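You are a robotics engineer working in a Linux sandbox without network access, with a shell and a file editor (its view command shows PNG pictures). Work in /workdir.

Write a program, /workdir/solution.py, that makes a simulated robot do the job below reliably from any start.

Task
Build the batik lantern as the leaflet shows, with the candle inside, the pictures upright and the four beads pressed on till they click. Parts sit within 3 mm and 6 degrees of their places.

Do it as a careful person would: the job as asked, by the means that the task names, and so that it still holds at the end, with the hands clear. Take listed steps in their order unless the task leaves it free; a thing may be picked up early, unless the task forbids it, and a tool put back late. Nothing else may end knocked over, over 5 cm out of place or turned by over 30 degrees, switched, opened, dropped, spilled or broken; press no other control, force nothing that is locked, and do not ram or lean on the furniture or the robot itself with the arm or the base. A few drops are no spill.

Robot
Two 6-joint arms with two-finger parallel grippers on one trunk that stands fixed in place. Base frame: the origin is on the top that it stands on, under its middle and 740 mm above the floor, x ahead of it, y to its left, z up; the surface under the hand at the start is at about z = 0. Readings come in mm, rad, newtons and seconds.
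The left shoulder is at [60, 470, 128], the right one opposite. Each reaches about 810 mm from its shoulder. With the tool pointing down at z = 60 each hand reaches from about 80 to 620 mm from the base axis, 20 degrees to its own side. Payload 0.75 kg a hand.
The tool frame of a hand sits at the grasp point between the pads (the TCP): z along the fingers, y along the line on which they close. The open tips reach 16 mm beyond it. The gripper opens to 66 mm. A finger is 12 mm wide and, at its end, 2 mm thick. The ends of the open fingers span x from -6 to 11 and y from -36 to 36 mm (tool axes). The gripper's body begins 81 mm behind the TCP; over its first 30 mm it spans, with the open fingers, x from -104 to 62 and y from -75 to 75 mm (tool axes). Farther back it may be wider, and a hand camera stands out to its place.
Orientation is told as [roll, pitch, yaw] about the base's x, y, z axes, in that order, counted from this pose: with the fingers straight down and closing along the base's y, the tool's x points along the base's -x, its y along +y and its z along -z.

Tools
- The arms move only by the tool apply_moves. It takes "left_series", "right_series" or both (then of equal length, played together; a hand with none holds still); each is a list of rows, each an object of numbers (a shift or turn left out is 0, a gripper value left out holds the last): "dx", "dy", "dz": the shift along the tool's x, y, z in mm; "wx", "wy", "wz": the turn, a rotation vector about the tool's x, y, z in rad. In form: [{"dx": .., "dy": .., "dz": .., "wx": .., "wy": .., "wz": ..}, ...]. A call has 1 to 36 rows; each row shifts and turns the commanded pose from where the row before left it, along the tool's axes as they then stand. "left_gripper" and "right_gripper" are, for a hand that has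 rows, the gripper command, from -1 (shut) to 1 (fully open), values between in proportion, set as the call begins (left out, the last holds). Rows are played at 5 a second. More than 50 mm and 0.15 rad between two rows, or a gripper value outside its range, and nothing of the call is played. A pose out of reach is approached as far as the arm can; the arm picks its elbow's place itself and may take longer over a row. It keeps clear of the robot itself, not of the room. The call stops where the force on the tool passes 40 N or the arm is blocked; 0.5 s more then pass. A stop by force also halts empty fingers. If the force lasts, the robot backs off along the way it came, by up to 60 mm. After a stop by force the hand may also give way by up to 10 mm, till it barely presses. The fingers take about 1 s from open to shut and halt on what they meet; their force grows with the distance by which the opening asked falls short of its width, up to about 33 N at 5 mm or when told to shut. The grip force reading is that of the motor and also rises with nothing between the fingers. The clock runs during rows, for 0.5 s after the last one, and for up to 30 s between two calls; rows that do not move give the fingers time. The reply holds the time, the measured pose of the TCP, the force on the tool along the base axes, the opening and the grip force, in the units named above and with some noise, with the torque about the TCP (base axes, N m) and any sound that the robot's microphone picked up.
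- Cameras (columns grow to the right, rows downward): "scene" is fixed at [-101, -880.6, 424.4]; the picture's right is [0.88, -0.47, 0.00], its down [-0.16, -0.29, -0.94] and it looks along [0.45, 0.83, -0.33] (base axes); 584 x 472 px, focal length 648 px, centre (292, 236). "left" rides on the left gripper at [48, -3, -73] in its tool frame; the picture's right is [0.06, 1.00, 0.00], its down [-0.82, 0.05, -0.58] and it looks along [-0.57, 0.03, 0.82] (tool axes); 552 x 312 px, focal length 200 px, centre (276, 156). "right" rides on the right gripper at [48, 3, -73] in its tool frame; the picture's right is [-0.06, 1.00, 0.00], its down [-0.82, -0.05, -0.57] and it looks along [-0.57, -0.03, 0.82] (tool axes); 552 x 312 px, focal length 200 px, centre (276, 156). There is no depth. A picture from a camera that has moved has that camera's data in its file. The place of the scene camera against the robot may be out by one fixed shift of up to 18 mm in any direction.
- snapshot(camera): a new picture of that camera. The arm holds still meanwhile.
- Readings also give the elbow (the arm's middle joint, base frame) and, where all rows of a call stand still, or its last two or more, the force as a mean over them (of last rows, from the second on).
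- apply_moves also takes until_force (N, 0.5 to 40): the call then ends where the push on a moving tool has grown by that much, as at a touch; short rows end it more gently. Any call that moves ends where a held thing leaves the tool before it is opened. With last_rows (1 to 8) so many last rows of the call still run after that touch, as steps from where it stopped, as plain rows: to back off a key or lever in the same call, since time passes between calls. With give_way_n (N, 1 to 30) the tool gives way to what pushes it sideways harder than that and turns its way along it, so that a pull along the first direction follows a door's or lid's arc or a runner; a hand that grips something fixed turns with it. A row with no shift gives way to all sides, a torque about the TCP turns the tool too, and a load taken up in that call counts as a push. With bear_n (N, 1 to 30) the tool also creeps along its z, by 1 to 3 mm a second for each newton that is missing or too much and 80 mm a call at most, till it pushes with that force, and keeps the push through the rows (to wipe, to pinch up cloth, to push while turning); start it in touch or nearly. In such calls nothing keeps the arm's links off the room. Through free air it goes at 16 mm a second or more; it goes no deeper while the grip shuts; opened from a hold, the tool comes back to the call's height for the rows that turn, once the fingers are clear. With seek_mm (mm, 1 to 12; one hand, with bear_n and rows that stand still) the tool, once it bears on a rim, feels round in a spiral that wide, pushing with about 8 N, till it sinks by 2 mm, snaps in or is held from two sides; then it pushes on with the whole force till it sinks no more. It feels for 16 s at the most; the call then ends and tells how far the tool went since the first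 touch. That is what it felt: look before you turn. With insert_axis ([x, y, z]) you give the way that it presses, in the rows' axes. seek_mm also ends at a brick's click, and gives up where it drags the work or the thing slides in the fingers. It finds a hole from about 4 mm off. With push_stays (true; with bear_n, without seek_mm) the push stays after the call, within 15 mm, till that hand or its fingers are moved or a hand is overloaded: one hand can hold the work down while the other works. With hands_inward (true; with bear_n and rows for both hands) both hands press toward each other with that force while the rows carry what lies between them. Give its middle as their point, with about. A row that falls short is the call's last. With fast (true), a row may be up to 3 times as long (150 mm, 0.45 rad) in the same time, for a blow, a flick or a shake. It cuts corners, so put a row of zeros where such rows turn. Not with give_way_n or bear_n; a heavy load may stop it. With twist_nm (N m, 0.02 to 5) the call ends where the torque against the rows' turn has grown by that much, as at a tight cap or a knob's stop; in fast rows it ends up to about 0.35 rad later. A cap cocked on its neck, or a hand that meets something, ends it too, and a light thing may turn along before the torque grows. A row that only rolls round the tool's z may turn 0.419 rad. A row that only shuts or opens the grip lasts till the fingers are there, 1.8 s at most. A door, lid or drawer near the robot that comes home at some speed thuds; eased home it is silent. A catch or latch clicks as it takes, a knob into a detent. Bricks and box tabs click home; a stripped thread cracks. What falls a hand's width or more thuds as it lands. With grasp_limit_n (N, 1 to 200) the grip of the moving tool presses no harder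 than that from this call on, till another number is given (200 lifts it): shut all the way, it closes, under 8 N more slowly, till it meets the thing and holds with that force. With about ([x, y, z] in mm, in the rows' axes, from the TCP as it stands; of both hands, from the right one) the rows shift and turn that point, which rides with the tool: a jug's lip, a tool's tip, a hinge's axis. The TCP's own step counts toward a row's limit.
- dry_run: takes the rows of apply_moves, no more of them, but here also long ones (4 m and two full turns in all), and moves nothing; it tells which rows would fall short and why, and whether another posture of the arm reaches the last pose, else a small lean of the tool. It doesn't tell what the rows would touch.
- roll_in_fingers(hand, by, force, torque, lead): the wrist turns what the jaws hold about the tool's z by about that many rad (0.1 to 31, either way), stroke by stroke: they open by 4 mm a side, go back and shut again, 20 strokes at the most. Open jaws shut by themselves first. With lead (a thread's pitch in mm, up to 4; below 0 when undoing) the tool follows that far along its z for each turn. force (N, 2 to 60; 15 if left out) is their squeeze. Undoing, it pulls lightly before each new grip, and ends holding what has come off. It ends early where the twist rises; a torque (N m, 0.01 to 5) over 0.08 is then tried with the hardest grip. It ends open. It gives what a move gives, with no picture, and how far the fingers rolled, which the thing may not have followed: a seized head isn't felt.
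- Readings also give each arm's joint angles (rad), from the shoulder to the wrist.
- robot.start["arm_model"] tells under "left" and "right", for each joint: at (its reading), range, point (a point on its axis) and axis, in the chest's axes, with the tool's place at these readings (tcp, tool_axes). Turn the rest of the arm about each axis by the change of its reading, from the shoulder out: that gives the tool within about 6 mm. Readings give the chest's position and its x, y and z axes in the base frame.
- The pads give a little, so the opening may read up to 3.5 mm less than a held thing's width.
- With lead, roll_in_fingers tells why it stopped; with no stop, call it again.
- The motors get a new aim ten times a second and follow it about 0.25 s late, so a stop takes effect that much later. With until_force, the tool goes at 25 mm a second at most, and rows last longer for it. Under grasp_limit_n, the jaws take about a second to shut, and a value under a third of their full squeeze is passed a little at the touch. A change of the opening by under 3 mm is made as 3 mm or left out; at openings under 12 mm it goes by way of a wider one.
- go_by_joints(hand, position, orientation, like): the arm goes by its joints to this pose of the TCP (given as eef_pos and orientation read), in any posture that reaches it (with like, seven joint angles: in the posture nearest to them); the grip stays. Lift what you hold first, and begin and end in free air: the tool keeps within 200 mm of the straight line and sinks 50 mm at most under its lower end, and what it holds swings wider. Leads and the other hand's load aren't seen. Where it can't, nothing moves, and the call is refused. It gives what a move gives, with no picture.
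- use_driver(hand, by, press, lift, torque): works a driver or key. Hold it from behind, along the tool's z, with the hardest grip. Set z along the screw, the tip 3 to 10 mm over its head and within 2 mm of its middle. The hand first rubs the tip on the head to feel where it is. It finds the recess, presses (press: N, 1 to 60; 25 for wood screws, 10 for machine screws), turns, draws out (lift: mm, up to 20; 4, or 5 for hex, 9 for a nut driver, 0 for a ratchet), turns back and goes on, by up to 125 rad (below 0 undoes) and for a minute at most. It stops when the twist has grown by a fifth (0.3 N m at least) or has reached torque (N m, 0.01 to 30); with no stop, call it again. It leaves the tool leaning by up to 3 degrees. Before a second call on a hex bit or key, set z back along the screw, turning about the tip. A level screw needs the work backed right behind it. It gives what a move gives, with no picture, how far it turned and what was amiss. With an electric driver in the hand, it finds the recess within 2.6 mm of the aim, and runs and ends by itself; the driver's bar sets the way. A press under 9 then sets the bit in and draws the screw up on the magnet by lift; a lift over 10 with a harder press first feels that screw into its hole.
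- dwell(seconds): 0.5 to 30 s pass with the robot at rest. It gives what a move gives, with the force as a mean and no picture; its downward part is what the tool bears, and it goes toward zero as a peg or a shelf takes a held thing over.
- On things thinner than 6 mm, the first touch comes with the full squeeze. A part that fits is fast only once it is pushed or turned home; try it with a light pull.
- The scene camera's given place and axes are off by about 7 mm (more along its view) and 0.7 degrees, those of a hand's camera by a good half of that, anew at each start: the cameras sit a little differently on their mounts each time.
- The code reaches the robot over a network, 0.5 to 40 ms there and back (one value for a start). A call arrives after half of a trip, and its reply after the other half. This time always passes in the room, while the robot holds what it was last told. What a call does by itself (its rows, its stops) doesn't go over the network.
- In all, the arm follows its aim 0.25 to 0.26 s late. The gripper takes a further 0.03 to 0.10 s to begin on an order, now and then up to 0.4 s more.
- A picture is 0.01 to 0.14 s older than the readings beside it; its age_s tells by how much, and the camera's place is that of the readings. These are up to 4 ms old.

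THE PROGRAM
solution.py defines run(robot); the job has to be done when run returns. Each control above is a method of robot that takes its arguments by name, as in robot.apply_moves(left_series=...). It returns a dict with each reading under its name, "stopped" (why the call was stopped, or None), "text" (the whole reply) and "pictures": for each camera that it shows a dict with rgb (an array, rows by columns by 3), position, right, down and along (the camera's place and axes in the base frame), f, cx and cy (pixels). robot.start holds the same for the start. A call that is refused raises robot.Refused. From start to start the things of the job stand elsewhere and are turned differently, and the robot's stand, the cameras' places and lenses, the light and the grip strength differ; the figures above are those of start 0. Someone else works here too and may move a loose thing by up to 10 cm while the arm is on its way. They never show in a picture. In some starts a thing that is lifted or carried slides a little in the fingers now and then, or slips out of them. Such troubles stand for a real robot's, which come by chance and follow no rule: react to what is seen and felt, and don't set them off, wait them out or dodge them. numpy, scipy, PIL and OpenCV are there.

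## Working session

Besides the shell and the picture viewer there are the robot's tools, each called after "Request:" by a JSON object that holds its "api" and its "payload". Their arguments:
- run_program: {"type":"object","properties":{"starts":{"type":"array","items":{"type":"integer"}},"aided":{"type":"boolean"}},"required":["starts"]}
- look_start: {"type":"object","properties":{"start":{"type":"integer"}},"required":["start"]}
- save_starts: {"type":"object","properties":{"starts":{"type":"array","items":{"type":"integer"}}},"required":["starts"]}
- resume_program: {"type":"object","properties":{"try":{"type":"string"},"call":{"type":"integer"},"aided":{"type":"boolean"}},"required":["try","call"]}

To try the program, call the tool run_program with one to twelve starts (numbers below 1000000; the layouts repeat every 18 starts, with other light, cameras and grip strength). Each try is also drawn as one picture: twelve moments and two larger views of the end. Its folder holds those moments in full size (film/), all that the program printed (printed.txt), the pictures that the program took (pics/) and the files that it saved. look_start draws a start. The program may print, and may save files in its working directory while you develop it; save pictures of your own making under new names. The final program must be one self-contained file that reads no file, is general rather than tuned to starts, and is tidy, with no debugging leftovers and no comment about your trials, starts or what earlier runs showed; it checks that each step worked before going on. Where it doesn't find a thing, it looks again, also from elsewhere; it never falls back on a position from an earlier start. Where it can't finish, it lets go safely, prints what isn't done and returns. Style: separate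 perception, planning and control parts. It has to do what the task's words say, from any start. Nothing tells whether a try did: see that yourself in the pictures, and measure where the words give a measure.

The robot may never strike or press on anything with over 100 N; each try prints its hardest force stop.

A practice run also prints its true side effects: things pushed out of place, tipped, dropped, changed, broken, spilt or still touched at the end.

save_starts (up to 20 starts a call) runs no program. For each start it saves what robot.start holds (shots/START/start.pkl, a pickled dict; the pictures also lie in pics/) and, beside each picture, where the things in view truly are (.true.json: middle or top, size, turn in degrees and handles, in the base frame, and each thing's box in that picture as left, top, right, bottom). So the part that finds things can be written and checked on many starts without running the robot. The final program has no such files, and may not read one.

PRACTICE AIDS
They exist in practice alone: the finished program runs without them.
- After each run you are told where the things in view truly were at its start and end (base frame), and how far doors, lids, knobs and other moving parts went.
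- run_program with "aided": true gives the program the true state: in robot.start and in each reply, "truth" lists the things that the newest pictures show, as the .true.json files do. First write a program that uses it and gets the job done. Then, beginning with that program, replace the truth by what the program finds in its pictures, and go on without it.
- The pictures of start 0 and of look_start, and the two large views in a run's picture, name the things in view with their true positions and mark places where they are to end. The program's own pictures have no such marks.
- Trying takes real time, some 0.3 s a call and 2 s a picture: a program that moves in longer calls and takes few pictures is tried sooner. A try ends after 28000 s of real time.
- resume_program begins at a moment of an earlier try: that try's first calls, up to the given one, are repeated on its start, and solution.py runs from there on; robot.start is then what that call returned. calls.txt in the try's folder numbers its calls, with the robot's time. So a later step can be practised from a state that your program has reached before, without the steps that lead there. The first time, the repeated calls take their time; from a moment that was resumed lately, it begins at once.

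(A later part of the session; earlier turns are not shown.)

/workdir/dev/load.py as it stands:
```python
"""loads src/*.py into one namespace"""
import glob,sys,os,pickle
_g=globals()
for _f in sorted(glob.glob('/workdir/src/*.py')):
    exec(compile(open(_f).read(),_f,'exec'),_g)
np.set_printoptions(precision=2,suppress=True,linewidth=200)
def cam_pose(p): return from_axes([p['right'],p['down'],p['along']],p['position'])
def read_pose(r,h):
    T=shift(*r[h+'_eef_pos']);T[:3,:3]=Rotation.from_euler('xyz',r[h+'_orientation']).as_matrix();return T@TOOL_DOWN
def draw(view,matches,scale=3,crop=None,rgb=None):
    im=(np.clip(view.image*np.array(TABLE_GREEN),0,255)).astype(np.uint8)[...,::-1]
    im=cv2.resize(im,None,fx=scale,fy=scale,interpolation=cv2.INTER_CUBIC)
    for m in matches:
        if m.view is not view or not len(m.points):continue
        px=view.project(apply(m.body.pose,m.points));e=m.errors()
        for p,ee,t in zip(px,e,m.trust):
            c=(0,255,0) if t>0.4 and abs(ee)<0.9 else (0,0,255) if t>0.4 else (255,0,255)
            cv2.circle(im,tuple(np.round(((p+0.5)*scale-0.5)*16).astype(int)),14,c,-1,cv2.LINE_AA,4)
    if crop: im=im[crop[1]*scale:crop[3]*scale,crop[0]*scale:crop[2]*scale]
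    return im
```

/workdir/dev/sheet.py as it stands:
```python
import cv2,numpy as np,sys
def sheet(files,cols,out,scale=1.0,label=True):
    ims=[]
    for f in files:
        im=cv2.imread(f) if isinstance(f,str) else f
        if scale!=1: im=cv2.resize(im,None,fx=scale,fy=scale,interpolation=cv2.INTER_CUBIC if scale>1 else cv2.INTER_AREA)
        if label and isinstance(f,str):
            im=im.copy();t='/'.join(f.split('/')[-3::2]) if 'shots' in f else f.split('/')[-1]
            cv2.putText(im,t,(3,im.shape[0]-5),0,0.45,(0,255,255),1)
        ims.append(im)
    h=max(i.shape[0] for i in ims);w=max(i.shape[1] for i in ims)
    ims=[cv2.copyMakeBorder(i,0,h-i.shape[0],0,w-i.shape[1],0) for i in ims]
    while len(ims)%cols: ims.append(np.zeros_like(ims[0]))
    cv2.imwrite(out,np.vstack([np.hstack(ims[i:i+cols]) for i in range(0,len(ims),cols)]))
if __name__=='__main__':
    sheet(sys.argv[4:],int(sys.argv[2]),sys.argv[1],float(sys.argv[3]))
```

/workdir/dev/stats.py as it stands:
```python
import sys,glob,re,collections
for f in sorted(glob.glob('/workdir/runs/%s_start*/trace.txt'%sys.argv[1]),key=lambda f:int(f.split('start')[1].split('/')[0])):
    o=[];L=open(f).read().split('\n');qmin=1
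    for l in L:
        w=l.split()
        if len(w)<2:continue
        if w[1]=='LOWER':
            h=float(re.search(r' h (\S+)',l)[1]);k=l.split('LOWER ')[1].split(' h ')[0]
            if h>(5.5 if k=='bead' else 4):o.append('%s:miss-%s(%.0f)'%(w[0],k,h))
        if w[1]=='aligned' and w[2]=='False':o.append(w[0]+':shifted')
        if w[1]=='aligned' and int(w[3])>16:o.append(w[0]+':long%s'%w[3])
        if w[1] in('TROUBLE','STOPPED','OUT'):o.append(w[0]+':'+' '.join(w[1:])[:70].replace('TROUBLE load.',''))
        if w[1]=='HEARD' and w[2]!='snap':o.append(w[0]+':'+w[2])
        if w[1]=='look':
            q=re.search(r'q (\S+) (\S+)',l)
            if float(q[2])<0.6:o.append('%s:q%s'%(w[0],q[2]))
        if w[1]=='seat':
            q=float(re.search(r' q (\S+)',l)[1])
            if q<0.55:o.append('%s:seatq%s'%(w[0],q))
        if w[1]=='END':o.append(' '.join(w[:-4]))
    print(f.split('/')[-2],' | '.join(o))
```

Request:
{"api": "run_program", "payload": {"starts": [11,5,39,26,35,17], "aided": true}}

```text
start 11: the program ran to its end; ended at 1370 s after 834 calls; force stops 0; side effects: none; picture: runs/040_start11/film.png
truly, at the start (base frame, mm): lantern base middle [169.0, -55.0, 9.0], turned 169.0 degrees; battery candle middle [31.0, 97.0, 25.0], turned 57.0 degrees; grooved post middle [164.0, 279.0, 72.0], turned -75.0 degrees; grooved post middle [178.0, 226.0, 72.0], turned 15.0 degrees; grooved post middle [192.0, 173.0, 72.0], turned -75.0 degrees; grooved post middle [206.0, 120.0, 72.0], turned -165.0 degrees; flower pane middle [201.0, -222.0, 58.0], turned -80.0 degrees; flower pane middle [272.0, -311.0, 58.0], turned -80.0 degrees; fish pane middle [219.0, -320.0, 58.0], turned -80.0 degrees; fish pane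 middle [254.0, -212.0, 58.0], turned -80.0 degrees; lantern roof middle [344.0, -22.0, 22.0], turned -126.0 degrees; corner bead middle [207.0, 60.0, 9.0], turned 79.0 degrees; corner bead middle [67.0, 330.0, 9.0], turned 33.0 degrees; corner bead middle [297.0, 149.0, 9.0], turned -10.0 degrees; corner bead middle [312.0, 406.0, 9.0], turned 123.0 degrees; pane rack middle [237.0, -266.0, 12.0], turned -80.0 degrees
truly, at the end (base frame, mm): lantern base middle [171.0, -36.0, 9.0], turned 119.0 degrees; grooved post middle [228.0, -52.0, 72.0], turned 120.0 degrees; grooved post middle [155.0, -93.0, 72.0], turned 30.0 degrees; grooved post middle [114.0, -20.0, 72.0], turned -61.0 degrees; grooved post middle [187.0, 21.0, 72.0], turned -150.0 degrees; flower pane middle [150.0, 1.0, 70.0], turned -151.0 degrees; fish pane middle [134.0, -56.0, 70.0], turned -61.0 degrees; lantern roof middle [171.0, -36.0, 145.0], turned -60.0 degrees; corner bead middle [114.0, -20.0, 138.0], turned 166.0 degrees; corner bead middle [187.0, 21.0, 138.0], turned 169.0 degrees; corner bead middle [228.0, -52.0, 138.0], turned 51.0 degrees; corner bead middle [155.0, -93.0, 138.0], turned 29.0 degrees; pane rack middle [238.0, -266.0, 12.0], turned -79.0 degrees; post rack middle [185.0, 200.0, 8.0], turned -75.0 degrees
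Trouble: the candle is not where it was.
The lantern is built.

start 5: the program ran to its end; ended at 1008 s after 611 calls; force stops 0; side effects: none; picture: runs/040_start5/film.png
truly, at the start (base frame, mm): lantern base middle [376.0, 100.0, 9.0], turned -135.0 degrees; battery candle middle [397.0, -64.0, 25.0], turned 174.0 degrees; grooved post middle [330.0, 432.0, 72.0], turned -105.0 degrees; grooved post middle [317.0, 379.0, 72.0], turned -15.0 degrees; grooved post middle [303.0, 326.0, 72.0], turned -105.0 degrees; grooved post middle [289.0, 272.0, 72.0], turned 165.0 degrees; flower pane middle [266.0, -86.0, 58.0], turned -117.0 degrees; flower pane middle [268.0, -200.0, 58.0], turned -117.0 degrees; fish pane middle [220.0, -175.0, 58.0], turned -117.0 degrees; fish pane middle [314.0, -111.0, 58.0], turned -117.0 degrees; lantern roof middle [128.0, 128.0, 22.0], turned 160.0 degrees; corner bead middle [245.0, 513.0, 9.0], turned 9.0 degrees; corner bead middle [407.0, 473.0, 9.0], turned 117.0 degrees; corner bead middle [212.0, 369.0, 9.0], turned 85.0 degrees; pane rack middle [267.0, -143.0, 12.0], turned -117.0 degrees; post rack middle [310.0, 352.0, 8.0], turned -105.0 degrees
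truly, at the end (base frame, mm): lantern base middle [171.0, -53.0, 9.0], turned 60.0 degrees; grooved post middle [114.0, -69.0, 72.0], turned -30.0 degrees; grooved post middle [229.0, -38.0, 72.0], turned 150.0 degrees; grooved post middle [156.0, 4.0, 72.0], turned -120.0 degrees; flower pane middle [193.0, -17.0, 70.0], turned -30.0 degrees; fish pane middle [135.0, -32.0, 70.0], turned -120.0 degrees; lantern roof middle [171.0, -54.0, 145.0], turned 150.0 degrees; corner bead middle [156.0, 4.0, 138.0], turned -42.0 degrees; corner bead middle [114.0, -69.0, 138.0], turned 86.0 degrees; corner bead middle [187.0, -111.0, 138.0], turned -49.0 degrees; post rack middle [309.0, 353.0, 8.0], turned -104.0 degrees; pane rack middle [267.0, -144.0, 12.0], turned -117.0 degrees
The lantern is built.

start 39: the program ran to its end; ended at 1053 s after 660 calls; force stops 0; side effects: none; picture: runs/040_start39/film.png
truly, at the start (base frame, mm): lantern base middle [87.0, -171.0, 9.0], turned -150.0 degrees; battery candle middle [134.0, 277.0, 25.0], turned -150.0 degrees; grooved post middle [401.0, 231.0, 72.0], turned -91.0 degrees; grooved post middle [400.0, 176.0, 72.0], turned -1.0 degrees; grooved post middle [399.0, 121.0, 72.0], turned -91.0 degrees; grooved post middle [398.0, 66.0, 72.0], turned 179.0 degrees; flower pane middle [459.0, -240.0, 58.0], turned -108.0 degrees; flower pane middle [480.0, -351.0, 58.0], turned -108.0 degrees; fish pane middle [429.0, -335.0, 58.0], turned -108.0 degrees; fish pane middle [510.0, -256.0, 58.0], turned -108.0 degrees; lantern roof middle [459.0, -78.0, 22.0], turned 179.0 degrees; corner bead middle [377.0, 388.0, 9.0], turned -159.0 degrees; corner bead middle [195.0, 401.0, 9.0],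 turned 75.0 degrees; post rack middle [400.0, 148.0, 8.0], turned -91.0 degrees; pane rack middle [469.0, -295.0, 12.0], turned -108.0 degrees; leaflet middle [651.0, 49.0, 133.0], turned -87.0 degrees
truly, at the end (base frame, mm): lantern base middle [185.0, -47.0, 9.0], turned 136.0 degrees; grooved post middle [126.0, -48.0, 72.0], turned -45.0 degrees; grooved post middle [186.0, -106.0, 72.0], turned 46.0 degrees; grooved post middle [185.0, 13.0, 72.0], turned -135.0 degrees; grooved post middle [245.0, -46.0, 72.0], turned 136.0 degrees; flower pane middle [156.0, -77.0, 70.0], turned -44.0 degrees; fish pane middle [155.0, -17.0, 70.0], turned -134.0 degrees; fish pane middle [215.0, -76.0, 70.0], turned -135.0 degrees; lantern roof middle [185.0, -47.0, 145.0], turned 136.0 degrees; corner bead middle [185.0, 12.0, 138.0], turned -22.0 degrees; corner bead middle [245.0, -46.0, 138.0], turned 83.0 degrees; corner bead middle [126.0, -48.0, 138.0], turned 63.0 degrees; corner bead middle [186.0, -106.0, 138.0], turned 148.0 degrees; pane rack middle [473.0, -296.0, 12.0], turned -108.0 degrees; post rack middle [399.0, 148.0, 8.0], turned -91.0 degrees
The lantern is built.

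start 26: the program ran to its end; ended at 1144 s after 758 calls; force stops 0; side effects: none; picture: runs/040_start26/film.png
truly, at the start (base frame, mm): lantern base middle [291.0, -70.0, 9.0], turned 28.0 degrees; battery candle middle [464.0, 91.0, 25.0], turned 1.0 degrees; grooved post middle [334.0, 241.0, 72.0], turned -92.0 degrees; grooved post middle [332.0, 186.0, 72.0], turned -2.0 degrees; grooved post middle [330.0, 131.0, 72.0], turned -92.0 degrees; grooved post middle [328.0, 76.0, 72.0], turned 178.0 degrees; flower pane middle [388.0, -291.0, 58.0], turned -75.0 degrees; flower pane middle [466.0, -374.0, 58.0], turned -75.0 degrees; fish pane middle [414.0, -387.0, 58.0], turned -75.0 degrees; fish pane middle [441.0, -277.0, 58.0], turned -75.0 degrees; lantern roof middle [159.0, -310.0, 22.0], turned 47.0 degrees; corner bead middle [115.0, -36.0, 9.0], turned -93.0 degrees; corner bead middle [69.0, 262.0, 9.0], turned 162.0 degrees; corner bead middle [353.0, 334.0, 9.0], turned -98.0 degrees; corner bead middle [71.0, 83.0, 9.0], turned 82.0 degrees; post rack middle [331.0, 159.0, 8.0], turned -92.0 degrees
truly, at the end (base frame, mm): lantern base middle [173.0, -37.0, 9.0], turned 32.0 degrees; grooved post middle [115.0, -23.0, 72.0], turned -58.0 degrees; grooved post middle [187.0, 21.0, 72.0], turned -148.0 degrees; grooved post middle [231.0, -51.0, 72.0], turned 122.0 degrees; fish pane middle [151.0, -1.0, 70.0], turned -149.0 degrees; lantern roof middle [173.0, -37.0, 145.0], turned 32.0 degrees; corner bead middle [231.0, -51.0, 138.0], turned -15.0 degrees; corner bead middle [187.0, 21.0, 138.0], turned 170.0 degrees; corner bead middle [115.0, -23.0, 138.0], turned -110.0 degrees; corner bead middle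 [159.0, -94.0, 138.0], turned 135.0 degrees; pane rack middle [425.0, -333.0, 12.0], turned -75.0 degrees; post rack middle [330.0, 160.0, 8.0], turned -92.0 degrees
The lantern is built.

start 35: the program ran to its end; ended at 1008 s after 643 calls; force stops 0; side effects: none; picture: runs/040_start35/film.png
truly, at the start (base frame, mm): lantern base middle [140.0, 95.0, 9.0], turned -81.0 degrees; battery candle middle [218.0, 425.0, 25.0], turned -149.0 degrees; grooved post middle [342.0, 475.0, 72.0], turned -78.0 degrees; grooved post middle [354.0, 421.0, 72.0], turned 12.0 degrees; grooved post middle [366.0, 368.0, 72.0], turned -78.0 degrees; grooved post middle [378.0, 314.0, 72.0], turned -168.0 degrees; flower pane middle [344.0, -121.0, 58.0], turned -87.0 degrees; flower pane middle [402.0, -219.0, 58.0], turned -87.0 degrees; fish pane middle [348.0, -221.0, 58.0], turned -87.0 degrees; fish pane middle [398.0, -119.0, 58.0], turned -87.0 degrees; lantern roof middle [210.0, -104.0, 22.0], turned 155.0 degrees; corner bead middle [196.0, 307.0, 9.0], turned -26.0 degrees; corner bead middle [353.0, 41.0, 9.0], turned -154.0 degrees; corner bead middle [304.0, 158.0, 9.0], turned -132.0 degrees; corner bead middle [303.0, 4.0, 9.0], turned -160.0 degrees; pane rack middle [373.0, -170.0, 12.0], turned -87.0 degrees
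truly, at the end (base frame, mm): lantern base middle [176.0, -49.0, 9.0], turned -76.0 degrees; grooved post middle [126.0, -18.0, 72.0], turned -76.0 degrees; grooved post middle [207.0, 2.0, 72.0], turned -166.0 degrees; grooved post middle [227.0, -79.0, 72.0], turned 104.0 degrees; flower pane middle [167.0, -8.0, 70.0], turned -166.0 degrees; lantern roof middle [177.0, -49.0, 145.0], turned 104.0 degrees; corner bead middle [126.0, -18.0, 138.0], turned -28.0 degrees; corner bead middle [227.0, -79.0, 138.0], turned -141.0 degrees; corner bead middle [207.0, 2.0, 138.0], turned -172.0 degrees; corner bead middle [146.0, -100.0, 138.0], turned -97.0 degrees; post rack middle [360.0, 395.0, 8.0], turned -78.0 degrees; pane rack middle [375.0, -170.0, 12.0], turned -88.0 degrees
The lantern is built.

start 17: the program ran to its end; ended at 1085 s after 704 calls; force stops 0; side effects: none; picture: runs/040_start17/film.png
truly, at the start (base frame, mm): lantern base middle [140.0, 95.0, 9.0], turned -81.0 degrees; battery candle middle [218.0, 425.0, 25.0], turned -149.0 degrees; grooved post middle [342.0, 475.0, 72.0], turned -78.0 degrees; grooved post middle [354.0, 421.0, 72.0], turned 12.0 degrees; grooved post middle [366.0, 368.0, 72.0], turned -78.0 degrees; grooved post middle [378.0, 314.0, 72.0], turned -168.0 degrees; flower pane middle [344.0, -121.0, 58.0], turned -87.0 degrees; flower pane middle [402.0, -219.0, 58.0], turned -87.0 degrees; fish pane middle [348.0, -221.0, 58.0], turned -87.0 degrees; fish pane middle [398.0, -119.0, 58.0], turned -87.0 degrees; lantern roof middle [210.0, -104.0, 22.0], turned 155.0 degrees; corner bead middle [196.0, 307.0, 9.0], turned -26.0 degrees; corner bead middle [353.0, 41.0, 9.0],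 turned -154.0 degrees; corner bead middle [304.0, 158.0, 9.0], turned -132.0 degrees; corner bead middle [303.0, 4.0, 9.0], turned -160.0 degrees; pane rack middle [373.0, -170.0, 12.0], turned -87.0 degrees
truly, at the end (base frame, mm): lantern base middle [179.0, -45.0, 9.0], turned -76.0 degrees; grooved post middle [129.0, -14.0, 72.0], turned -76.0 degrees; grooved post middle [210.0, 5.0, 72.0], turned -166.0 degrees; grooved post middle [230.0, -76.0, 72.0], turned 104.0 degrees; flower pane middle [170.0, -5.0, 70.0], turned -167.0 degrees; lantern roof middle [179.0, -46.0, 145.0], turned 104.0 degrees; corner bead middle [129.0, -14.0, 138.0], turned -28.0 degrees; corner bead middle [230.0, -76.0, 138.0], turned -132.0 degrees; corner bead middle [210.0, 5.0, 138.0], turned -174.0 degrees; corner bead middle [149.0, -96.0, 138.0], turned -97.0 degrees; post rack middle [362.0, 395.0, 8.0], turned -77.0 degrees; pane rack middle [375.0, -169.0, 12.0], turned -88.0 degrees
The lantern is built.
```

```bash
cd /workdir && rm dev/force.txt; python dev/stats.py 040; grep -E "pane|REGRIP|seat" runs/040_start11/trace.txt | cut -c1-170 | grep -v "look" | awk '/TAKE flower/{f=1} f' | head -70
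```

```text
040_start5 233:TROUBLE REGRIP [3.5, -0.0, 11.3, -0.1, -0.1, 0.0] | 259:miss-flower pane(105) | 298:TROUBLE REGRIP [4.2, -1.1, 27.3, -0.2, -0.2, 0.6] | 429:miss-roof(17) | 611 END []
040_start11 146:TROUBLE the candle is not where it was. | 354:shifted | 385:TROUBLE REGRIP [3.3, -0.1, 9.6, 0.2, 1.0, 0.1] | 418:shifted | 432:miss-flower pane(104) | 478:TROUBLE REGRIP [4.5, 0.0, 12.9, -0.0, -0.2, -0.1] | 508:shifted | 718:seatq0.51 | 767:seatq0.49 | 834 END []
040_start17 209:miss-post(12) | 261:miss-post(12) | 296:TROUBLE REGRIP [4.5, 0.1, 11.1, -0.3, 0.5, 0.1] | 334:shifted | 334:long19 | 346:miss-flower pane(105) | 386:TROUBLE REGRIP [4.0, 0.2, 11.8, -0.7, -0.7, 0.1] | 704 END []
040_start26 254:TROUBLE REGRIP [3.9, 0.1, 11.2, -0.3, 0.6, 0.0] | 276:shifted | 314:TROUBLE REGRIP [2.8, -0.1, 9.9, -0.1, -0.0, 0.0] | 316:q0.59 | 351:shifted | 351:long17 | 375:shifted | 375:long20 | 434:shifted | 434:long20 | 454:shifted | 467:shifted | 475:shifted | 534:shifted | 758 END []
040_start35 207:miss-post(12) | 229:shifted | 229:long18 | 282:TROUBLE REGRIP [3.7, 0.1, 10.0, -0.1, 0.1, 0.2] | 326:TROUBLE REGRIP [3.9, 0.2, 10.9, -0.1, -0.7, 0.0] | 362:long19 | 468:miss-roof(16) | 571:seatq0.52 | 616:seatq0.44 | 643 END []
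040_start39 125:miss-post(10) | 252:seatq0.51 | 252:TROUBLE REGRIP [3.3, -0.1, 11.6, -0.4, 0.6, -0.1] | 265:TROUBLE REGRIP [5.0, -0.3, 23.1, 0.2, 0.4, -0.1] | 305:shifted | 305:long18 | 351:TROUBLE REGRIP [5.0, -0.3, 13.4, -0.1, 1.0, -0.2] | 441:shifted | 660 END []
369 TAKE flower pane right cost 0.5 tilt 5 [205.0, -223.0] -> [197.0, -74.0]
385     seat [3.3, -0.1, 9.6, 0.2, 1.0, 0.1] q 0.81 n 162 err[5, -2, 0] tilt0
385 TROUBLE REGRIP [3.3, -0.1, 9.6, 0.2, 1.0, 0.1]
391    LOWER flower pane h 0.8 free 2.5 [(-1.1, 1.1, 5.6, 2.9), (-0.3, 0.3, 1.6, 6.2), (1.8, -1.0, 0.8, 10.0)]
398     seat [3.5, -0.1, 12.6, 0.1, -0.0, 0.1] q 0.81 n 157 err[5, -1, 0] tilt0
400     seat [3.5, -0.1, 12.4, 0.2, -0.0, 0.1] q 0.77 n 157 err[5, -2, 1] tilt0
405     seat [3.5, -0.1, 12.4, 0.1, -0.0, 0.1] q 0.77 n 155 err[5, -1, 0] tilt0
407     seat [3.5, -0.1, 12.6, 0.2, -0.1, 0.1] q 0.80 n 154 err[5, -2, 0] tilt0
411     seat [3.7, -0.1, 11.8, 0.2, 1.1, 0.1] q 0.80 n 156 err[5, -2, 1] tilt0
416     seat [3.6, -0.1, 12.4, 0.1, 0.0, 0.1] q 0.81 n 157 err[5, -1, 0] tilt1
420     seat [3.6, -0.1, 12.4, 0.2, -0.0, 0.1] q 0.81 n 157 err[5, -2, -1] tilt0
430     seat [3.6, -0.1, 12.4, 0.2, -0.0, 0.1] q 0.79 n 157 err[5, -1, 0] tilt0
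432    LOWER flower pane h 104.4 free 2.9 [(1.4, 1.7, 105.0, 3.9), (3.0, 3.4, 104.4, 10.3)]
434     seat [3.7, -0.1, 12.2, 0.2, 0.8, 0.1] q 0.79 n 159 err[5, -1, 0] tilt1
441     seat [3.5, -0.1, 12.9, 0.2, -0.4, 0.1] q 0.80 n 154 err[5, -1, 0] tilt0
443     seat [3.8, -0.1, 12.1, 0.1, 1.1, 0.1] q 0.79 n 155 err[5, -2, 1] tilt1
446     seat [3.7, -0.1, 12.2, 0.1, 0.8, 0.1] q 0.81 n 159 err[5, -1, 0] tilt0
459    LOWER flower pane h -0.0 free 2.6 [(1.0, 0.4, 101.0, 2.3), (1.6, 0.7, 96.0, 2.2), (0.7, 0.0, 83.5, 1.8), (0.4, 0.3, 80.3, 2.0), (0.4, -1.1, 67.5, 1.7), (0.9, 0.7, 
463 TAKE flower pane right cost 0.5 tilt 5 [277.0, -311.0] -> [155.0, -0.0]
478     seat [4.5, 0.0, 12.9, -0.0, -0.2, -0.1] q 0.81 n 157 err[5, -1, -1] tilt1
478 TROUBLE REGRIP [4.5, 0.0, 12.9, -0.0, -0.2, -0.1]
483    LOWER flower pane h -0.4 free 2.8 [(-0.1, 1.4, 3.3, 2.8), (-0.8, -0.1, -0.4, 13.3)]
488     seat [4.0, -0.1, 13.0, 0.1, -0.0, 0.1] q 0.84 n 157 err[4, 0, -1] tilt0
491     seat [4.0, -0.1, 13.1, 0.1, 0.0, 0.1] q 0.77 n 157 err[5, -1, 1] tilt1
495     seat [4.0, -0.1, 13.1, 0.1, -0.1, 0.1] q 0.82 n 157 err[5, -1, 1] tilt0
498     seat [4.0, -0.1, 13.1, 0.1, -0.0, 0.1] q 0.81 n 157 err[5, -1, 0] tilt0
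507     seat [4.0, -0.1, 13.0, 0.1, -0.0, 0.1] q 0.81 n 157 err[5, -1, 1] tilt0
510     seat [4.0, -0.1, 12.9, 0.1, -0.0, 0.1] q 0.82 n 157 err[5, -1, 0] tilt0
516     seat [4.0, -0.1, 13.0, 0.1, -0.0, 0.1] q 0.81 n 157 err[5, -1, 0] tilt0
518     seat [4.0, -0.1, 13.0, 0.1, 0.0, 0.1] q 0.80 n 157 err[5, 0, 0] tilt0
531    LOWER flower pane h -0.0 free 3.6 [(0.4, -0.5, 105.3, 3.4), (-0.7, -1.6, 104.0, 3.0), (-0.7, -1.7, 98.6, 2.4), (-1.0, -2.6, 88.0, 2.6), (1.7, 1.2, 83.3, -3.3), (0.
535 TAKE fish pane right cost 0.5 tilt 5 [259.0, -212.0] -> [212.0, -16.0]
551     seat [4.2, -0.1, 12.4, 0.1, -0.2, 0.1] q 0.82 n 157 err[5, -1, 0] tilt1
556     seat [4.4, -0.0, 11.9, 0.1, 0.8, 0.1] q 0.79 n 156 err[6, -2, 1] tilt0
560     seat [4.2, -0.1, 12.4, 0.1, -0.2, 0.1] q 0.79 n 155 err[5, 0, 1] tilt1
562     seat [4.2, -0.1, 12.5, 0.1, -0.3, 0.1] q 0.81 n 154 err[5, -1, 0] tilt0
574    LOWER fish pane h 0.9 free 3.8 [(-0.3, 0.1, 101.7, 2.7), (-0.1, 0.3, 95.7, 3.1), (-1.1, 1.3, 82.3, 2.8), (-1.1, 0.0, 79.5, 2.8), (-1.1, 1.2, 65.5, 2.4), (-2.3, -1.
578 TAKE fish pane right cost 0.5 tilt 5 [225.0, -321.0] -> [139.0, -57.0]
594     seat [3.4, -0.1, 11.9, 0.0, 0.1, 0.1] q 0.79 n 158 err[5, -2, 1] tilt1
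606     seat [3.4, -0.1, 11.9, 0.2, 0.1, 0.1] q 0.81 n 155 err[5, -2, -1] tilt0
608     seat [3.4, -0.1, 11.8, 0.1, 0.1, 0.1] q 0.80 n 156 err[5, -1, 0] tilt0
620    LOWER fish pane h 0.5 free 2.5 [(1.9, -0.4, 100.7, 2.7), (2.0, -0.2, 95.3, 1.7), (0.3, -1.0, 83.5, 2.9), (0.9, -0.5, 78.7, 2.7), (1.5, -0.7, 63.7, 2.6), (-0.4, -0.
638     seat [4.5, -0.1, 12.6, 0.0, 0.1, 0.3] q 0.89 n 357 err[4, 0, 1] tilt0
671     seat [2.4, -0.0, 12.0, -0.0, -0.1, 0.0] q 0.60 n 21 err[6, -3, 0] tilt2
718     seat [4.7, 0.0, 11.9, -0.0, 0.1, 0.0] q 0.51 n 23 err[6, -2, 0] tilt0
767     seat [2.6, 0.3, 12.1, -0.0, -0.3, 0.0] q 0.49 n 19 err[6, -2, 0] tilt1
801     seat [3.5, 0.3, 11.5, 0.0, -0.1, -0.0] q 0.63 n 23 err[6, -2, 0] tilt0
```

```bash
cd /workdir && awk '$1>=256 && $1<=545' runs/040_start26/trace.txt | grep -v " look " | cut -c1-130 | head -90; echo; awk '$1>=280 && $1<=320' runs/040_start5/trace.txt | cut -c1-150;  awk '$1>=250 && $1<=285' runs/040_start39/trace.txt | cut -c1-150
```

```text
261    LOWER flower pane h 0.5 free 2.6 [(0.2, -3.1, 5.2, 2.7), (-0.1, -2.9, 3.5, 3.0), (1.0, -2.2, 0.9, 3.8), (2.2, -5.2, 0.5, 16
267     seat [3.7, -0.0, 11.7, -0.0, 0.0, -0.0] q 0.82 n 174 err[-2, 1, 0] tilt0
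269     seat [3.7, -0.1, 11.7, 0.1, 0.0, -0.0] q 0.82 n 174 err[0, 1, -1] tilt1
274     seat [3.7, -0.0, 11.4, -0.1, 0.5, 0.0] q 0.82 n 175 err[0, 1, 0] tilt0
276     seat [4.0, 0.2, 10.5, -0.4, 2.0, 0.1] q 0.79 n 178 err[1, -1, 2] tilt0
276    aligned False 5 [-2.5, 0.7, 0.1, 0.5, 1.5, -0.4]
278     seat [3.7, -0.1, 11.7, 0.1, -0.1, -0.1] q 0.80 n 174 err[-1, 0, 1] tilt0
283     seat [3.7, -0.0, 11.6, 0.0, 0.0, -0.0] q 0.80 n 174 err[0, 1, 1] tilt0
283    aligned True 2 [0.2, 0.4, 1.0, 0.1, 0.0, -0.1]
294    LOWER flower pane h 0.4 free 3.2 [(0.1, -0.4, 103.5, 2.9), (0.8, 0.8, 97.5, 2.9), (0.2, -1.0, 82.6, 2.9), (-0.1, 0.7, 68.9,
298 TAKE flower pane right cost 0.5 tilt 5 [463.0, -373.0] -> [208.0, -15.0]
313   taken [2.8, 0.0, 9.7, 0.0, -0.2, 0.0] 2.9
314     seat [2.8, -0.1, 9.9, -0.1, -0.0, 0.0] q 0.86 n 179 err[-3, 2, 0] tilt0
314 TROUBLE REGRIP [2.8, -0.1, 9.9, -0.1, -0.0, 0.0]
319    LOWER flower pane h -0.1 free 2.8 [(0.3, -1.2, 3.6, 2.6), (0.5, -0.2, -0.1, 9.0)]
326     seat [4.1, -0.0, 11.1, 0.0, 0.0, -0.0] q 0.81 n 176 err[-3, 2, 0] tilt1
329     seat [4.1, -0.1, 11.1, 0.0, -0.0, 0.0] q 0.80 n 176 err[0, 0, 0] tilt1
339     seat [3.9, -0.2, 11.7, 0.2, -1.0, -0.1] q 0.76 n 173 err[0, 1, 0] tilt0
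341     seat [4.3, 0.1, 10.7, -0.2, 0.8, 0.1] q 0.80 n 176 err[0, 0, 1] tilt1
344     seat [4.1, -0.0, 11.1, -0.0, -0.0, -0.0] q 0.80 n 176 err[0, 0, 1] tilt1
348     seat [4.1, -0.1, 11.2, -0.0, -0.1, -0.0] q 0.80 n 175 err[1, 0, 0] tilt0
350     seat [4.2, -0.0, 11.0, -0.0, 0.2, -0.0] q 0.81 n 175 err[0, 0, 1] tilt0
351    aligned False 17 [0.3, 0.1, -3.1, 0.0, 0.1, -0.0]
353     seat [4.1, -0.0, 11.1, -0.1, 0.0, -0.0] q 0.78 n 176 err[0, 0, 1] tilt0
358     seat [4.3, 0.1, 10.4, -0.3, 1.2, 0.1] q 0.83 n 176 err[1, 0, 1] tilt0
362     seat [4.2, -0.0, 11.1, -0.0, 0.0, -0.0] q 0.79 n 176 err[0, 1, 0] tilt1
364     seat [4.3, 0.1, 10.4, -0.3, 1.1, 0.1] q 0.81 n 176 err[0, -1, 2] tilt0
366     seat [4.1, -0.1, 11.2, 0.0, -0.1, -0.0] q 0.79 n 175 err[0, 1, 0] tilt1
368     seat [4.4, 0.1, 10.4, -0.3, 1.1, 0.1] q 0.81 n 177 err[0, -1, 1] tilt0
370     seat [4.2, -0.0, 11.1, -0.1, -0.0, -0.0] q 0.80 n 176 err[0, 0, 0] tilt1
373     seat [4.4, 0.2, 10.3, -0.4, 1.2, 0.1] q 0.82 n 176 err[0, -1, 1] tilt0
375     seat [4.2, -0.1, 11.1, -0.0, -0.1, -0.0] q 0.81 n 175 err[0, 0, 1] tilt2
375    aligned False 20 [2.2, -0.9, 0.8, -0.3, -1.6, 0.3]
377     seat [4.2, -0.0, 11.1, -0.0, -0.1, -0.0] q 0.80 n 176 err[0, 0, 0] tilt1
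384     seat [4.2, -0.0, 11.1, -0.0, -0.1, -0.0] q 0.80 n 176 err[0, 1, 1] tilt0
384    aligned True 3 [-0.0, -0.4, -0.2, 0.1, 0.0, 0.0]
395    LOWER flower pane h 0.4 free 3.7 [(-0.9, -0.8, 101.4, 3.9), (-1.1, -0.3, 95.9, 3.2), (-0.3, -1.5, 82.8, 3.2), (0.5, 0.3, 68
399 TAKE fish pane right cost 0.5 tilt 5 [410.0, -385.0] -> [194.0, -72.0]
410   taken [3.7, 0.0, 11.6, 0.0, 0.1, 0.0] 2.9
412     seat [3.8, -0.2, 16.1, 0.2, 0.4, -0.0] q 0.79 n 171 err[0, 0, 0] tilt1
416     seat [4.0, -0.1, 15.4, 0.0, 1.4, 0.1] q 0.76 n 168 err[-1, 0, 1] tilt0
418     seat [3.8, -0.2, 16.1, 0.2, 0.4, -0.0] q 0.79 n 171 err[-1, 0, 1] tilt1
420     seat [4.0, -0.0, 15.5, -0.0, 1.3, 0.0] q 0.76 n 169 err[-1, 0, 2] tilt0
423     seat [3.8, -0.2, 16.1, 0.2, 0.3, -0.1] q 0.81 n 171 err[0, 1, 1] tilt1
425     seat [3.9, -0.1, 16.0, 0.2, 0.5, -0.0] q 0.79 n 169 err[0, 0, 1] tilt0
429     seat [3.9, -0.2, 16.0, 0.2, 0.5, -0.0] q 0.80 n 171 err[0, 0, 1] tilt1
431     seat [4.0, -0.1, 15.4, 0.1, 1.4, 0.1] q 0.78 n 169 err[-1, 0, 1] tilt1
434     seat [3.8, -0.2, 16.1, 0.2, 0.3, -0.0] q 0.80 n 169 err[0, 0, 0] tilt1
434    aligned False 20 [2.5, -1.0, -1.5, -0.3, -1.0, 0.1]
436     seat [3.9, -0.2, 16.0, 0.2, 0.3, -0.0] q 0.79 n 171 err[0, 1, 1] tilt1
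443     seat [4.0, -0.0, 15.4, -0.0, 1.4, 0.1] q 0.77 n 168 err[-1, 0, 2] tilt0
451     seat [3.9, -0.2, 16.0, 0.2, 0.4, -0.0] q 0.79 n 171 err[0, 1, 1] tilt1
454    aligned False 14 [0.9, 1.8, 0.7, 0.4, -0.2, -0.0]
456     seat [4.1, 0.0, 15.0, -0.1, 2.1, 0.1] q 0.77 n 175 err[-2, 0, 1] tilt1
464     seat [3.9, -0.2, 16.0, 0.2, 0.3, -0.0] q 0.80 n 168 err[-1, 0, 0] tilt2
467     seat [3.9, -0.2, 16.0, 0.2, 0.3, -0.0] q 0.79 n 168 err[0, 0, 0] tilt0
467    aligned False 8 [0.0, -0.6, -1.0, -0.4, 0.2, -0.1]
469     seat [4.2, 0.1, 14.7, -0.1, 2.2, 0.1] q 0.73 n 176 err[-1, 0, 2] tilt0
475     seat [3.9, -0.1, 16.0, 0.2, 0.3, -0.0] q 0.80 n 168 err[0, 0, -1] tilt2
475    aligned False 3 [2.3, -0.6, 0.4, -0.3, -1.5, 0.3]
477     seat [4.0, -0.1, 15.8, 0.1, 0.5, 0.0] q 0.79 n 171 err[-1, 0, 1] tilt1
486     seat [3.9, -0.2, 16.0, 0.2, 0.3, -0.0] q 0.80 n 168 err[-1, 0, 1] tilt1
490     seat [3.9, -0.1, 15.9, 0.2, 0.3, -0.0] q 0.79 n 168 err[-1, 0, 0] tilt0
490    aligned True 6 [0.5, -0.0, -0.2, -0.0, -0.0, 0.2]
505    LOWER fish pane h -0.0 free 3.2 [(0.9, 0.3, 104.0, 2.8), (1.6, 0.6, 101.6, 2.7), (1.8, 0.6, 99.4, 2.9), (1.6, 0.6, 98.0, 3.
509 TAKE fish pane right cost 0.5 tilt 5 [437.0, -276.0] -> [151.0, -1.0]
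521   taken [4.2, 0.0, 11.8, 0.0, 0.1, 0.0] 2.9
524     seat [4.3, -0.1, 14.1, 0.2, 0.3, -0.0] q 0.75 n 171 err[0, 0, 0] tilt1
528     seat [4.5, -0.0, 13.4, -0.0, 1.7, 0.1] q 0.71 n 173 err[-2, 1, 1] tilt0
530     seat [4.3, -0.1, 14.1, 0.1, 0.3, -0.1] q 0.74 n 171 err[0, 1, 1] tilt2
532     seat [4.4, -0.1, 13.9, 0.1, 0.8, -0.0] q 0.71 n 171 err[-1, 0, 1] tilt0
534     seat [4.7, 0.2, 12.8, -0.4, 2.7, 0.2] q 0.67 n 176 err[-1, 0, 2] tilt0
534    aligned False 8 [-3.3, 0.7, 2.8, 0.5, 2.2, 0.1]
536     seat [4.7, 0.1, 12.8, -0.1, 2.7, 0.2] q 0.71 n 176 err[-2, 0, 2] tilt1
544     seat [4.7, 0.1, 12.8, -0.2, 2.7, 0.2] q 0.67 n 176 err[-2, 0, 1] tilt3

284    LOWER flower pane h 0.4 free 2.7 [(0.4, -0.1, 103.1, 2.2), (1.6, -0.2, 96.2, 2.5), (-1.3, -0.6, 81.3, 2.8), (1.3, 0.4, 68.8, 2.3), (0.7, 0.1, 5
288     look flower pane q 0.67 0.90 n 798 moved [0.3, -0.1, -0.3, 0.1, -0.0, 0.3] err[4, 2, 0] tilt0
288 TAKE flower pane right cost 0.6 tilt 5 [273.0, -197.0] -> [195.0, -14.0]
291     look flower pane q 0.67 0.84 n 471 moved [0.4, -0.3, -0.4, 0.0, -0.1, 0.4] err[5, 3, 0] tilt0
293     look flower pane q 0.91 0.93 n 498 moved [-0.0, 0.3, 0.9, 0.1, -0.0, -0.3] err[5, 3, 0] tilt0
297   taken [3.9, 0.0, 12.1, 0.0, -0.1, 0.0] 2.8
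298     seat [4.2, -1.1, 27.3, -0.2, -0.2, 0.6] q 0.57 n 125 err[6, 3, -16] tilt0
298 TROUBLE REGRIP [4.2, -1.1, 27.3, -0.2, -0.2, 0.6]
300     look pane rack q 0.64 0.64 n 224 moved [-0.1, 0.3, 0.4, 0.0, 0.0, -0.1] err[5, 3, 0] tilt0
305    LOWER flower pane h -7.5 free 2.7 [(0.1, 0.6, 4.5, 2.4), (0.2, 0.4, -1.0, 3.1), (-0.3, 0.3, -4.6, 2.5), (0.4, 0.5, -7.5, 2.8)]
311     seat [5.9, -0.2, 12.1, 0.1, -0.0, -0.1] q 0.81 n 163 err[5, 3, -1] tilt0
313     seat [5.9, -0.1, 12.1, 0.2, 0.0, -0.1] q 0.76 n 163 err[4, 1, 1] tilt1
313     look base q 0.81 0.81 n 364 moved [-0.2, -0.4, 0.2, 0.1, 0.1, -0.1] err[4, 1, 0] tilt0
320     seat [6.1, 0.1, 10.8, -0.1, 1.3, -0.0] q 0.73 n 162 err[5, 1, 2] tilt0
320     look base q 0.83 0.83 n 427 moved [0.2, -0.3, -0.6, 0.1, 0.0, 0.1] err[4, 1, 0] tilt0
251   taken [3.2, 0.0, 11.9, 0.0, -0.1, 0.0] 2.9
252     seat [3.3, -0.1, 11.6, -0.4, 0.6, -0.1] q 0.51 n 166 err[0, 0, 0] tilt1
252 TROUBLE REGRIP [3.3, -0.1, 11.6, -0.4, 0.6, -0.1]
254     look pane rack q 0.68 0.68 n 231 moved [-0.8, -0.7, -0.2, 0.0, 0.1, 0.2] err[1, -1, 0] tilt0
258    LOWER flower pane h -0.8 free 2.5 [(-0.6, -0.6, 4.0, 2.4), (-0.6, -1.1, -0.4, 6.3), (1.1, -1.3, -0.8, 9.2)]
263     seat [4.8, -0.3, 12.6, 0.2, -0.0, 0.0] q 0.72 n 165 err[0, -2, 0] tilt1
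265     seat [5.0, -0.3, 23.1, 0.2, 0.4, -0.1] q 0.85 n 137 err[4, 0, 2] tilt2
265     look base q 0.95 0.95 n 408 moved [-1.0, 0.8, 0.6, -0.1, 0.2, 0.1] err[4, 1, 0] tilt0
265 TROUBLE REGRIP [5.0, -0.3, 23.1, 0.2, 0.4, -0.1]
267     look pane rack q 0.67 0.67 n 263 moved [-0.1, 0.2, -0.2, 0.0, 0.0, -0.1] err[1, -1, 0] tilt0
270    LOWER flower pane h 0.3 free 2.5 [(-0.8, 1.1, 4.6, 2.0), (0.0, 0.2, 0.3, 8.2)]
280     seat [4.0, -0.3, 12.2, 0.1, -0.0, -0.2] q 0.72 n 165 err[0, 0, -1] tilt0
282     seat [4.0, -0.4, 12.2, 0.3, 0.1, -0.1] q 0.76 n 165 err[4, 1, 1] tilt1
282     look base q 0.93 0.93 n 417 moved [-1.0, -0.5, 0.4, -0.1, 0.2, 0.1] err[4, 1, 0] tilt0
```

```bash
cd /workdir/dev && cat t50.py t58.py; cat off.py | head -40
```

```text
"""collect held-pane looks"""
from off import *
import re,glob
out=[]
for d in sorted(glob.glob('/workdir/runs/03[4579]_start*')):
    name=d.split('/')[-1]
    if not os.path.exists(d+'/states.pkl'):continue
    r=Run(name);fresh=False;seq=None
    L=open(d+'/trace.txt').read().split('\n')
    for i,l in enumerate(L):
        w=l.split()
        if len(w)<2:continue
        if w[1]=='taken' or 'REGRIP' in l:fresh=True
        if w[1]=='seat':
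            n=int(w[0]);W,a,v=r.at(n)
            if 'pane' not in a.held.name:continue
            T=[t for t in v.truth if t['name']==a.held.name]
            if not T:continue
            c=apply(a.held.pose,(0,0,52));t=min(T,key=lambda t:np.linalg.norm(c-t['centre']))
            off=None
            for m in L[i+1:i+3]:
                if ' look base' in m or 'look pane rack' in m:off=np.array(eval(re.search(r'err(\[.*?\])',m)[1]),float) if 'err' in m else None;break
            if fresh:seq=[];out.append(seq);fresh=False
            pic={**r.L[n][2]['pictures'][a.side],'rgb':r.rgb(n)}
            seq.append(dict(run=name,n=n,pic=pic,hand=a.hand.local,mount=a.mount,opening=a.opening,seat=a.seat.local,local=a.held.local,kind=a.held.name,truth=t,off=off))
pickle.dump(out,open('panes.pkl','wb'));print(len(out),sum(map(len,out)))
from t54 import *
ims=[]
for arg in sys.argv[1:]:
    run,n=arg.split(':');n=int(n)
    seq=[q for q in S if any(d['run']==run and d['n']==n for d in q)][0];d=[d for d in seq if d['n']==n][0]
    a,v=setup(d,seq[0]['seat']);Fit([v],[a.held],{a.seat:np.array([0,.5,0,DEG,0,1.5*DEG])},[],NEAR);m=EndMatch(v,a.held,[],2)
    px=v.project(apply(a.held.pose,m.points));f=px+m.errors()[:,None]*m.normals;col=[]
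    for p,q in zip(px,f):
        x0=int(p[0])-15;y0=int(np.clip(p[1]-28,0,250))
        im=np.clip(v.image[y0:y0+56,x0:x0+30]*np.array(TABLE_GREEN)*1.5,0,255).astype(np.uint8)[...,::-1];im=cv2.resize(im,None,fx=6,fy=6,interpolation=cv2.INTER_NEAREST)
        for r,c in((p,(0,255,255)),(q,(255,0,255))):
            u=((r+0.5-(x0,y0))*6).astype(int);cv2.line(im,(0,u[1]),(45,u[1]),c,1);cv2.circle(im,tuple(u.tolist()),1,c,-1)
        col.append(im)
    im=np.vstack(col);cv2.putText(im,arg,(2,660),0,.5,(0,0,255),1);ims.append(im)
cv2.imwrite('/workdir/v/a.png',np.hstack(ims))
"""offline access to traced runs"""
from load import *
import io
from sheet import sheet
def V(T,d=1):
    v=to_vector(T);return np.r_[v[:3],v[3:]/DEG].round(d).tolist()
class Run:
    def __init__(s,name):
        s.name=name;s.L=pickle.load(open(f'/workdir/runs/{name}/log.pkl','rb'));s.S=pickle.load(open(f'/workdir/runs/{name}/states.pkl','rb'))
    def rgb(s,n):
        p=next(iter(s.L[n][2]['pictures'].values()));return cv2.imdecode(p['rgb'],1)
    def at(s,n):
        """worker, arm and view as they were just after picture n"""
        n=max(k for k in s.S if k<=n)
        class Un(pickle.Unpickler):
            def persistent_load(u,k):return SHAPES.get(k)
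        arms,B,seats=Un(io.BytesIO(s.S[n])).load();side=s.L[n][1]['camera'];a=arms[side=='right']
        B.calibration=Calibration([k.linkage for k in arms])
        W=Worker.__new__(Worker);W.arms,W.bench,W.seats=arms,B,seats;W.planner=Planner(arms,B)
        v=HandView({**s.L[n][2]['pictures'][side],'rgb':s.rgb(n)},a.linkage,a.joints,a.hand,a.mount,a.opening);v.n=n;v.truth=s.L[n][2].get('truth',[]);a.look=lambda:v
        return W,a,v
def overlay(W,v,bodies,scale=2,crop=None,around=None,half=60):
    ms=[Match(v,b,[*W.bench.things,*v.fingers],2) for b in bodies]
    if around is not None:
        c=v.project(np.array(around,float)).round().astype(int);c=np.clip(c,half,v.size-half);crop=(c[0]-half,c[1]-half,c[0]+half,c[1]+half)
    im=draw(v,ms,scale,crop).copy();cv2.putText(im,str(v.n),(3,14),0,.5,(0,255,255),1);return im
if __name__=='__main__':
    r=Run(sys.argv[1]);ims=[]
    for n in map(int,sys.argv[2:]):
        W,a,v=r.at(n);ims.append(overlay(W,v,W.bench.things,1.4 if False else 2))
    sheet(ims,2,'/workdir/v/a.png',0.7)
```

```bash
cd /workdir/dev && sed -i "s#'/workdir/runs/03\[4579\]_start\*'))#'/workdir/runs/03[4579]_start*')+glob.glob('/workdir/runs/04[0-9]_start*'))#" t50.py && export OMP_NUM_THREADS=1 OPENBLAS_NUM_THREADS=1 && python t50.py && python t58.py 040_start26:418 040_start26:420 040_start26:530 040_start26:534 040_start5:298 040_start5:320 040_start11:411 040_start39:252
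```

```text
150 703
```

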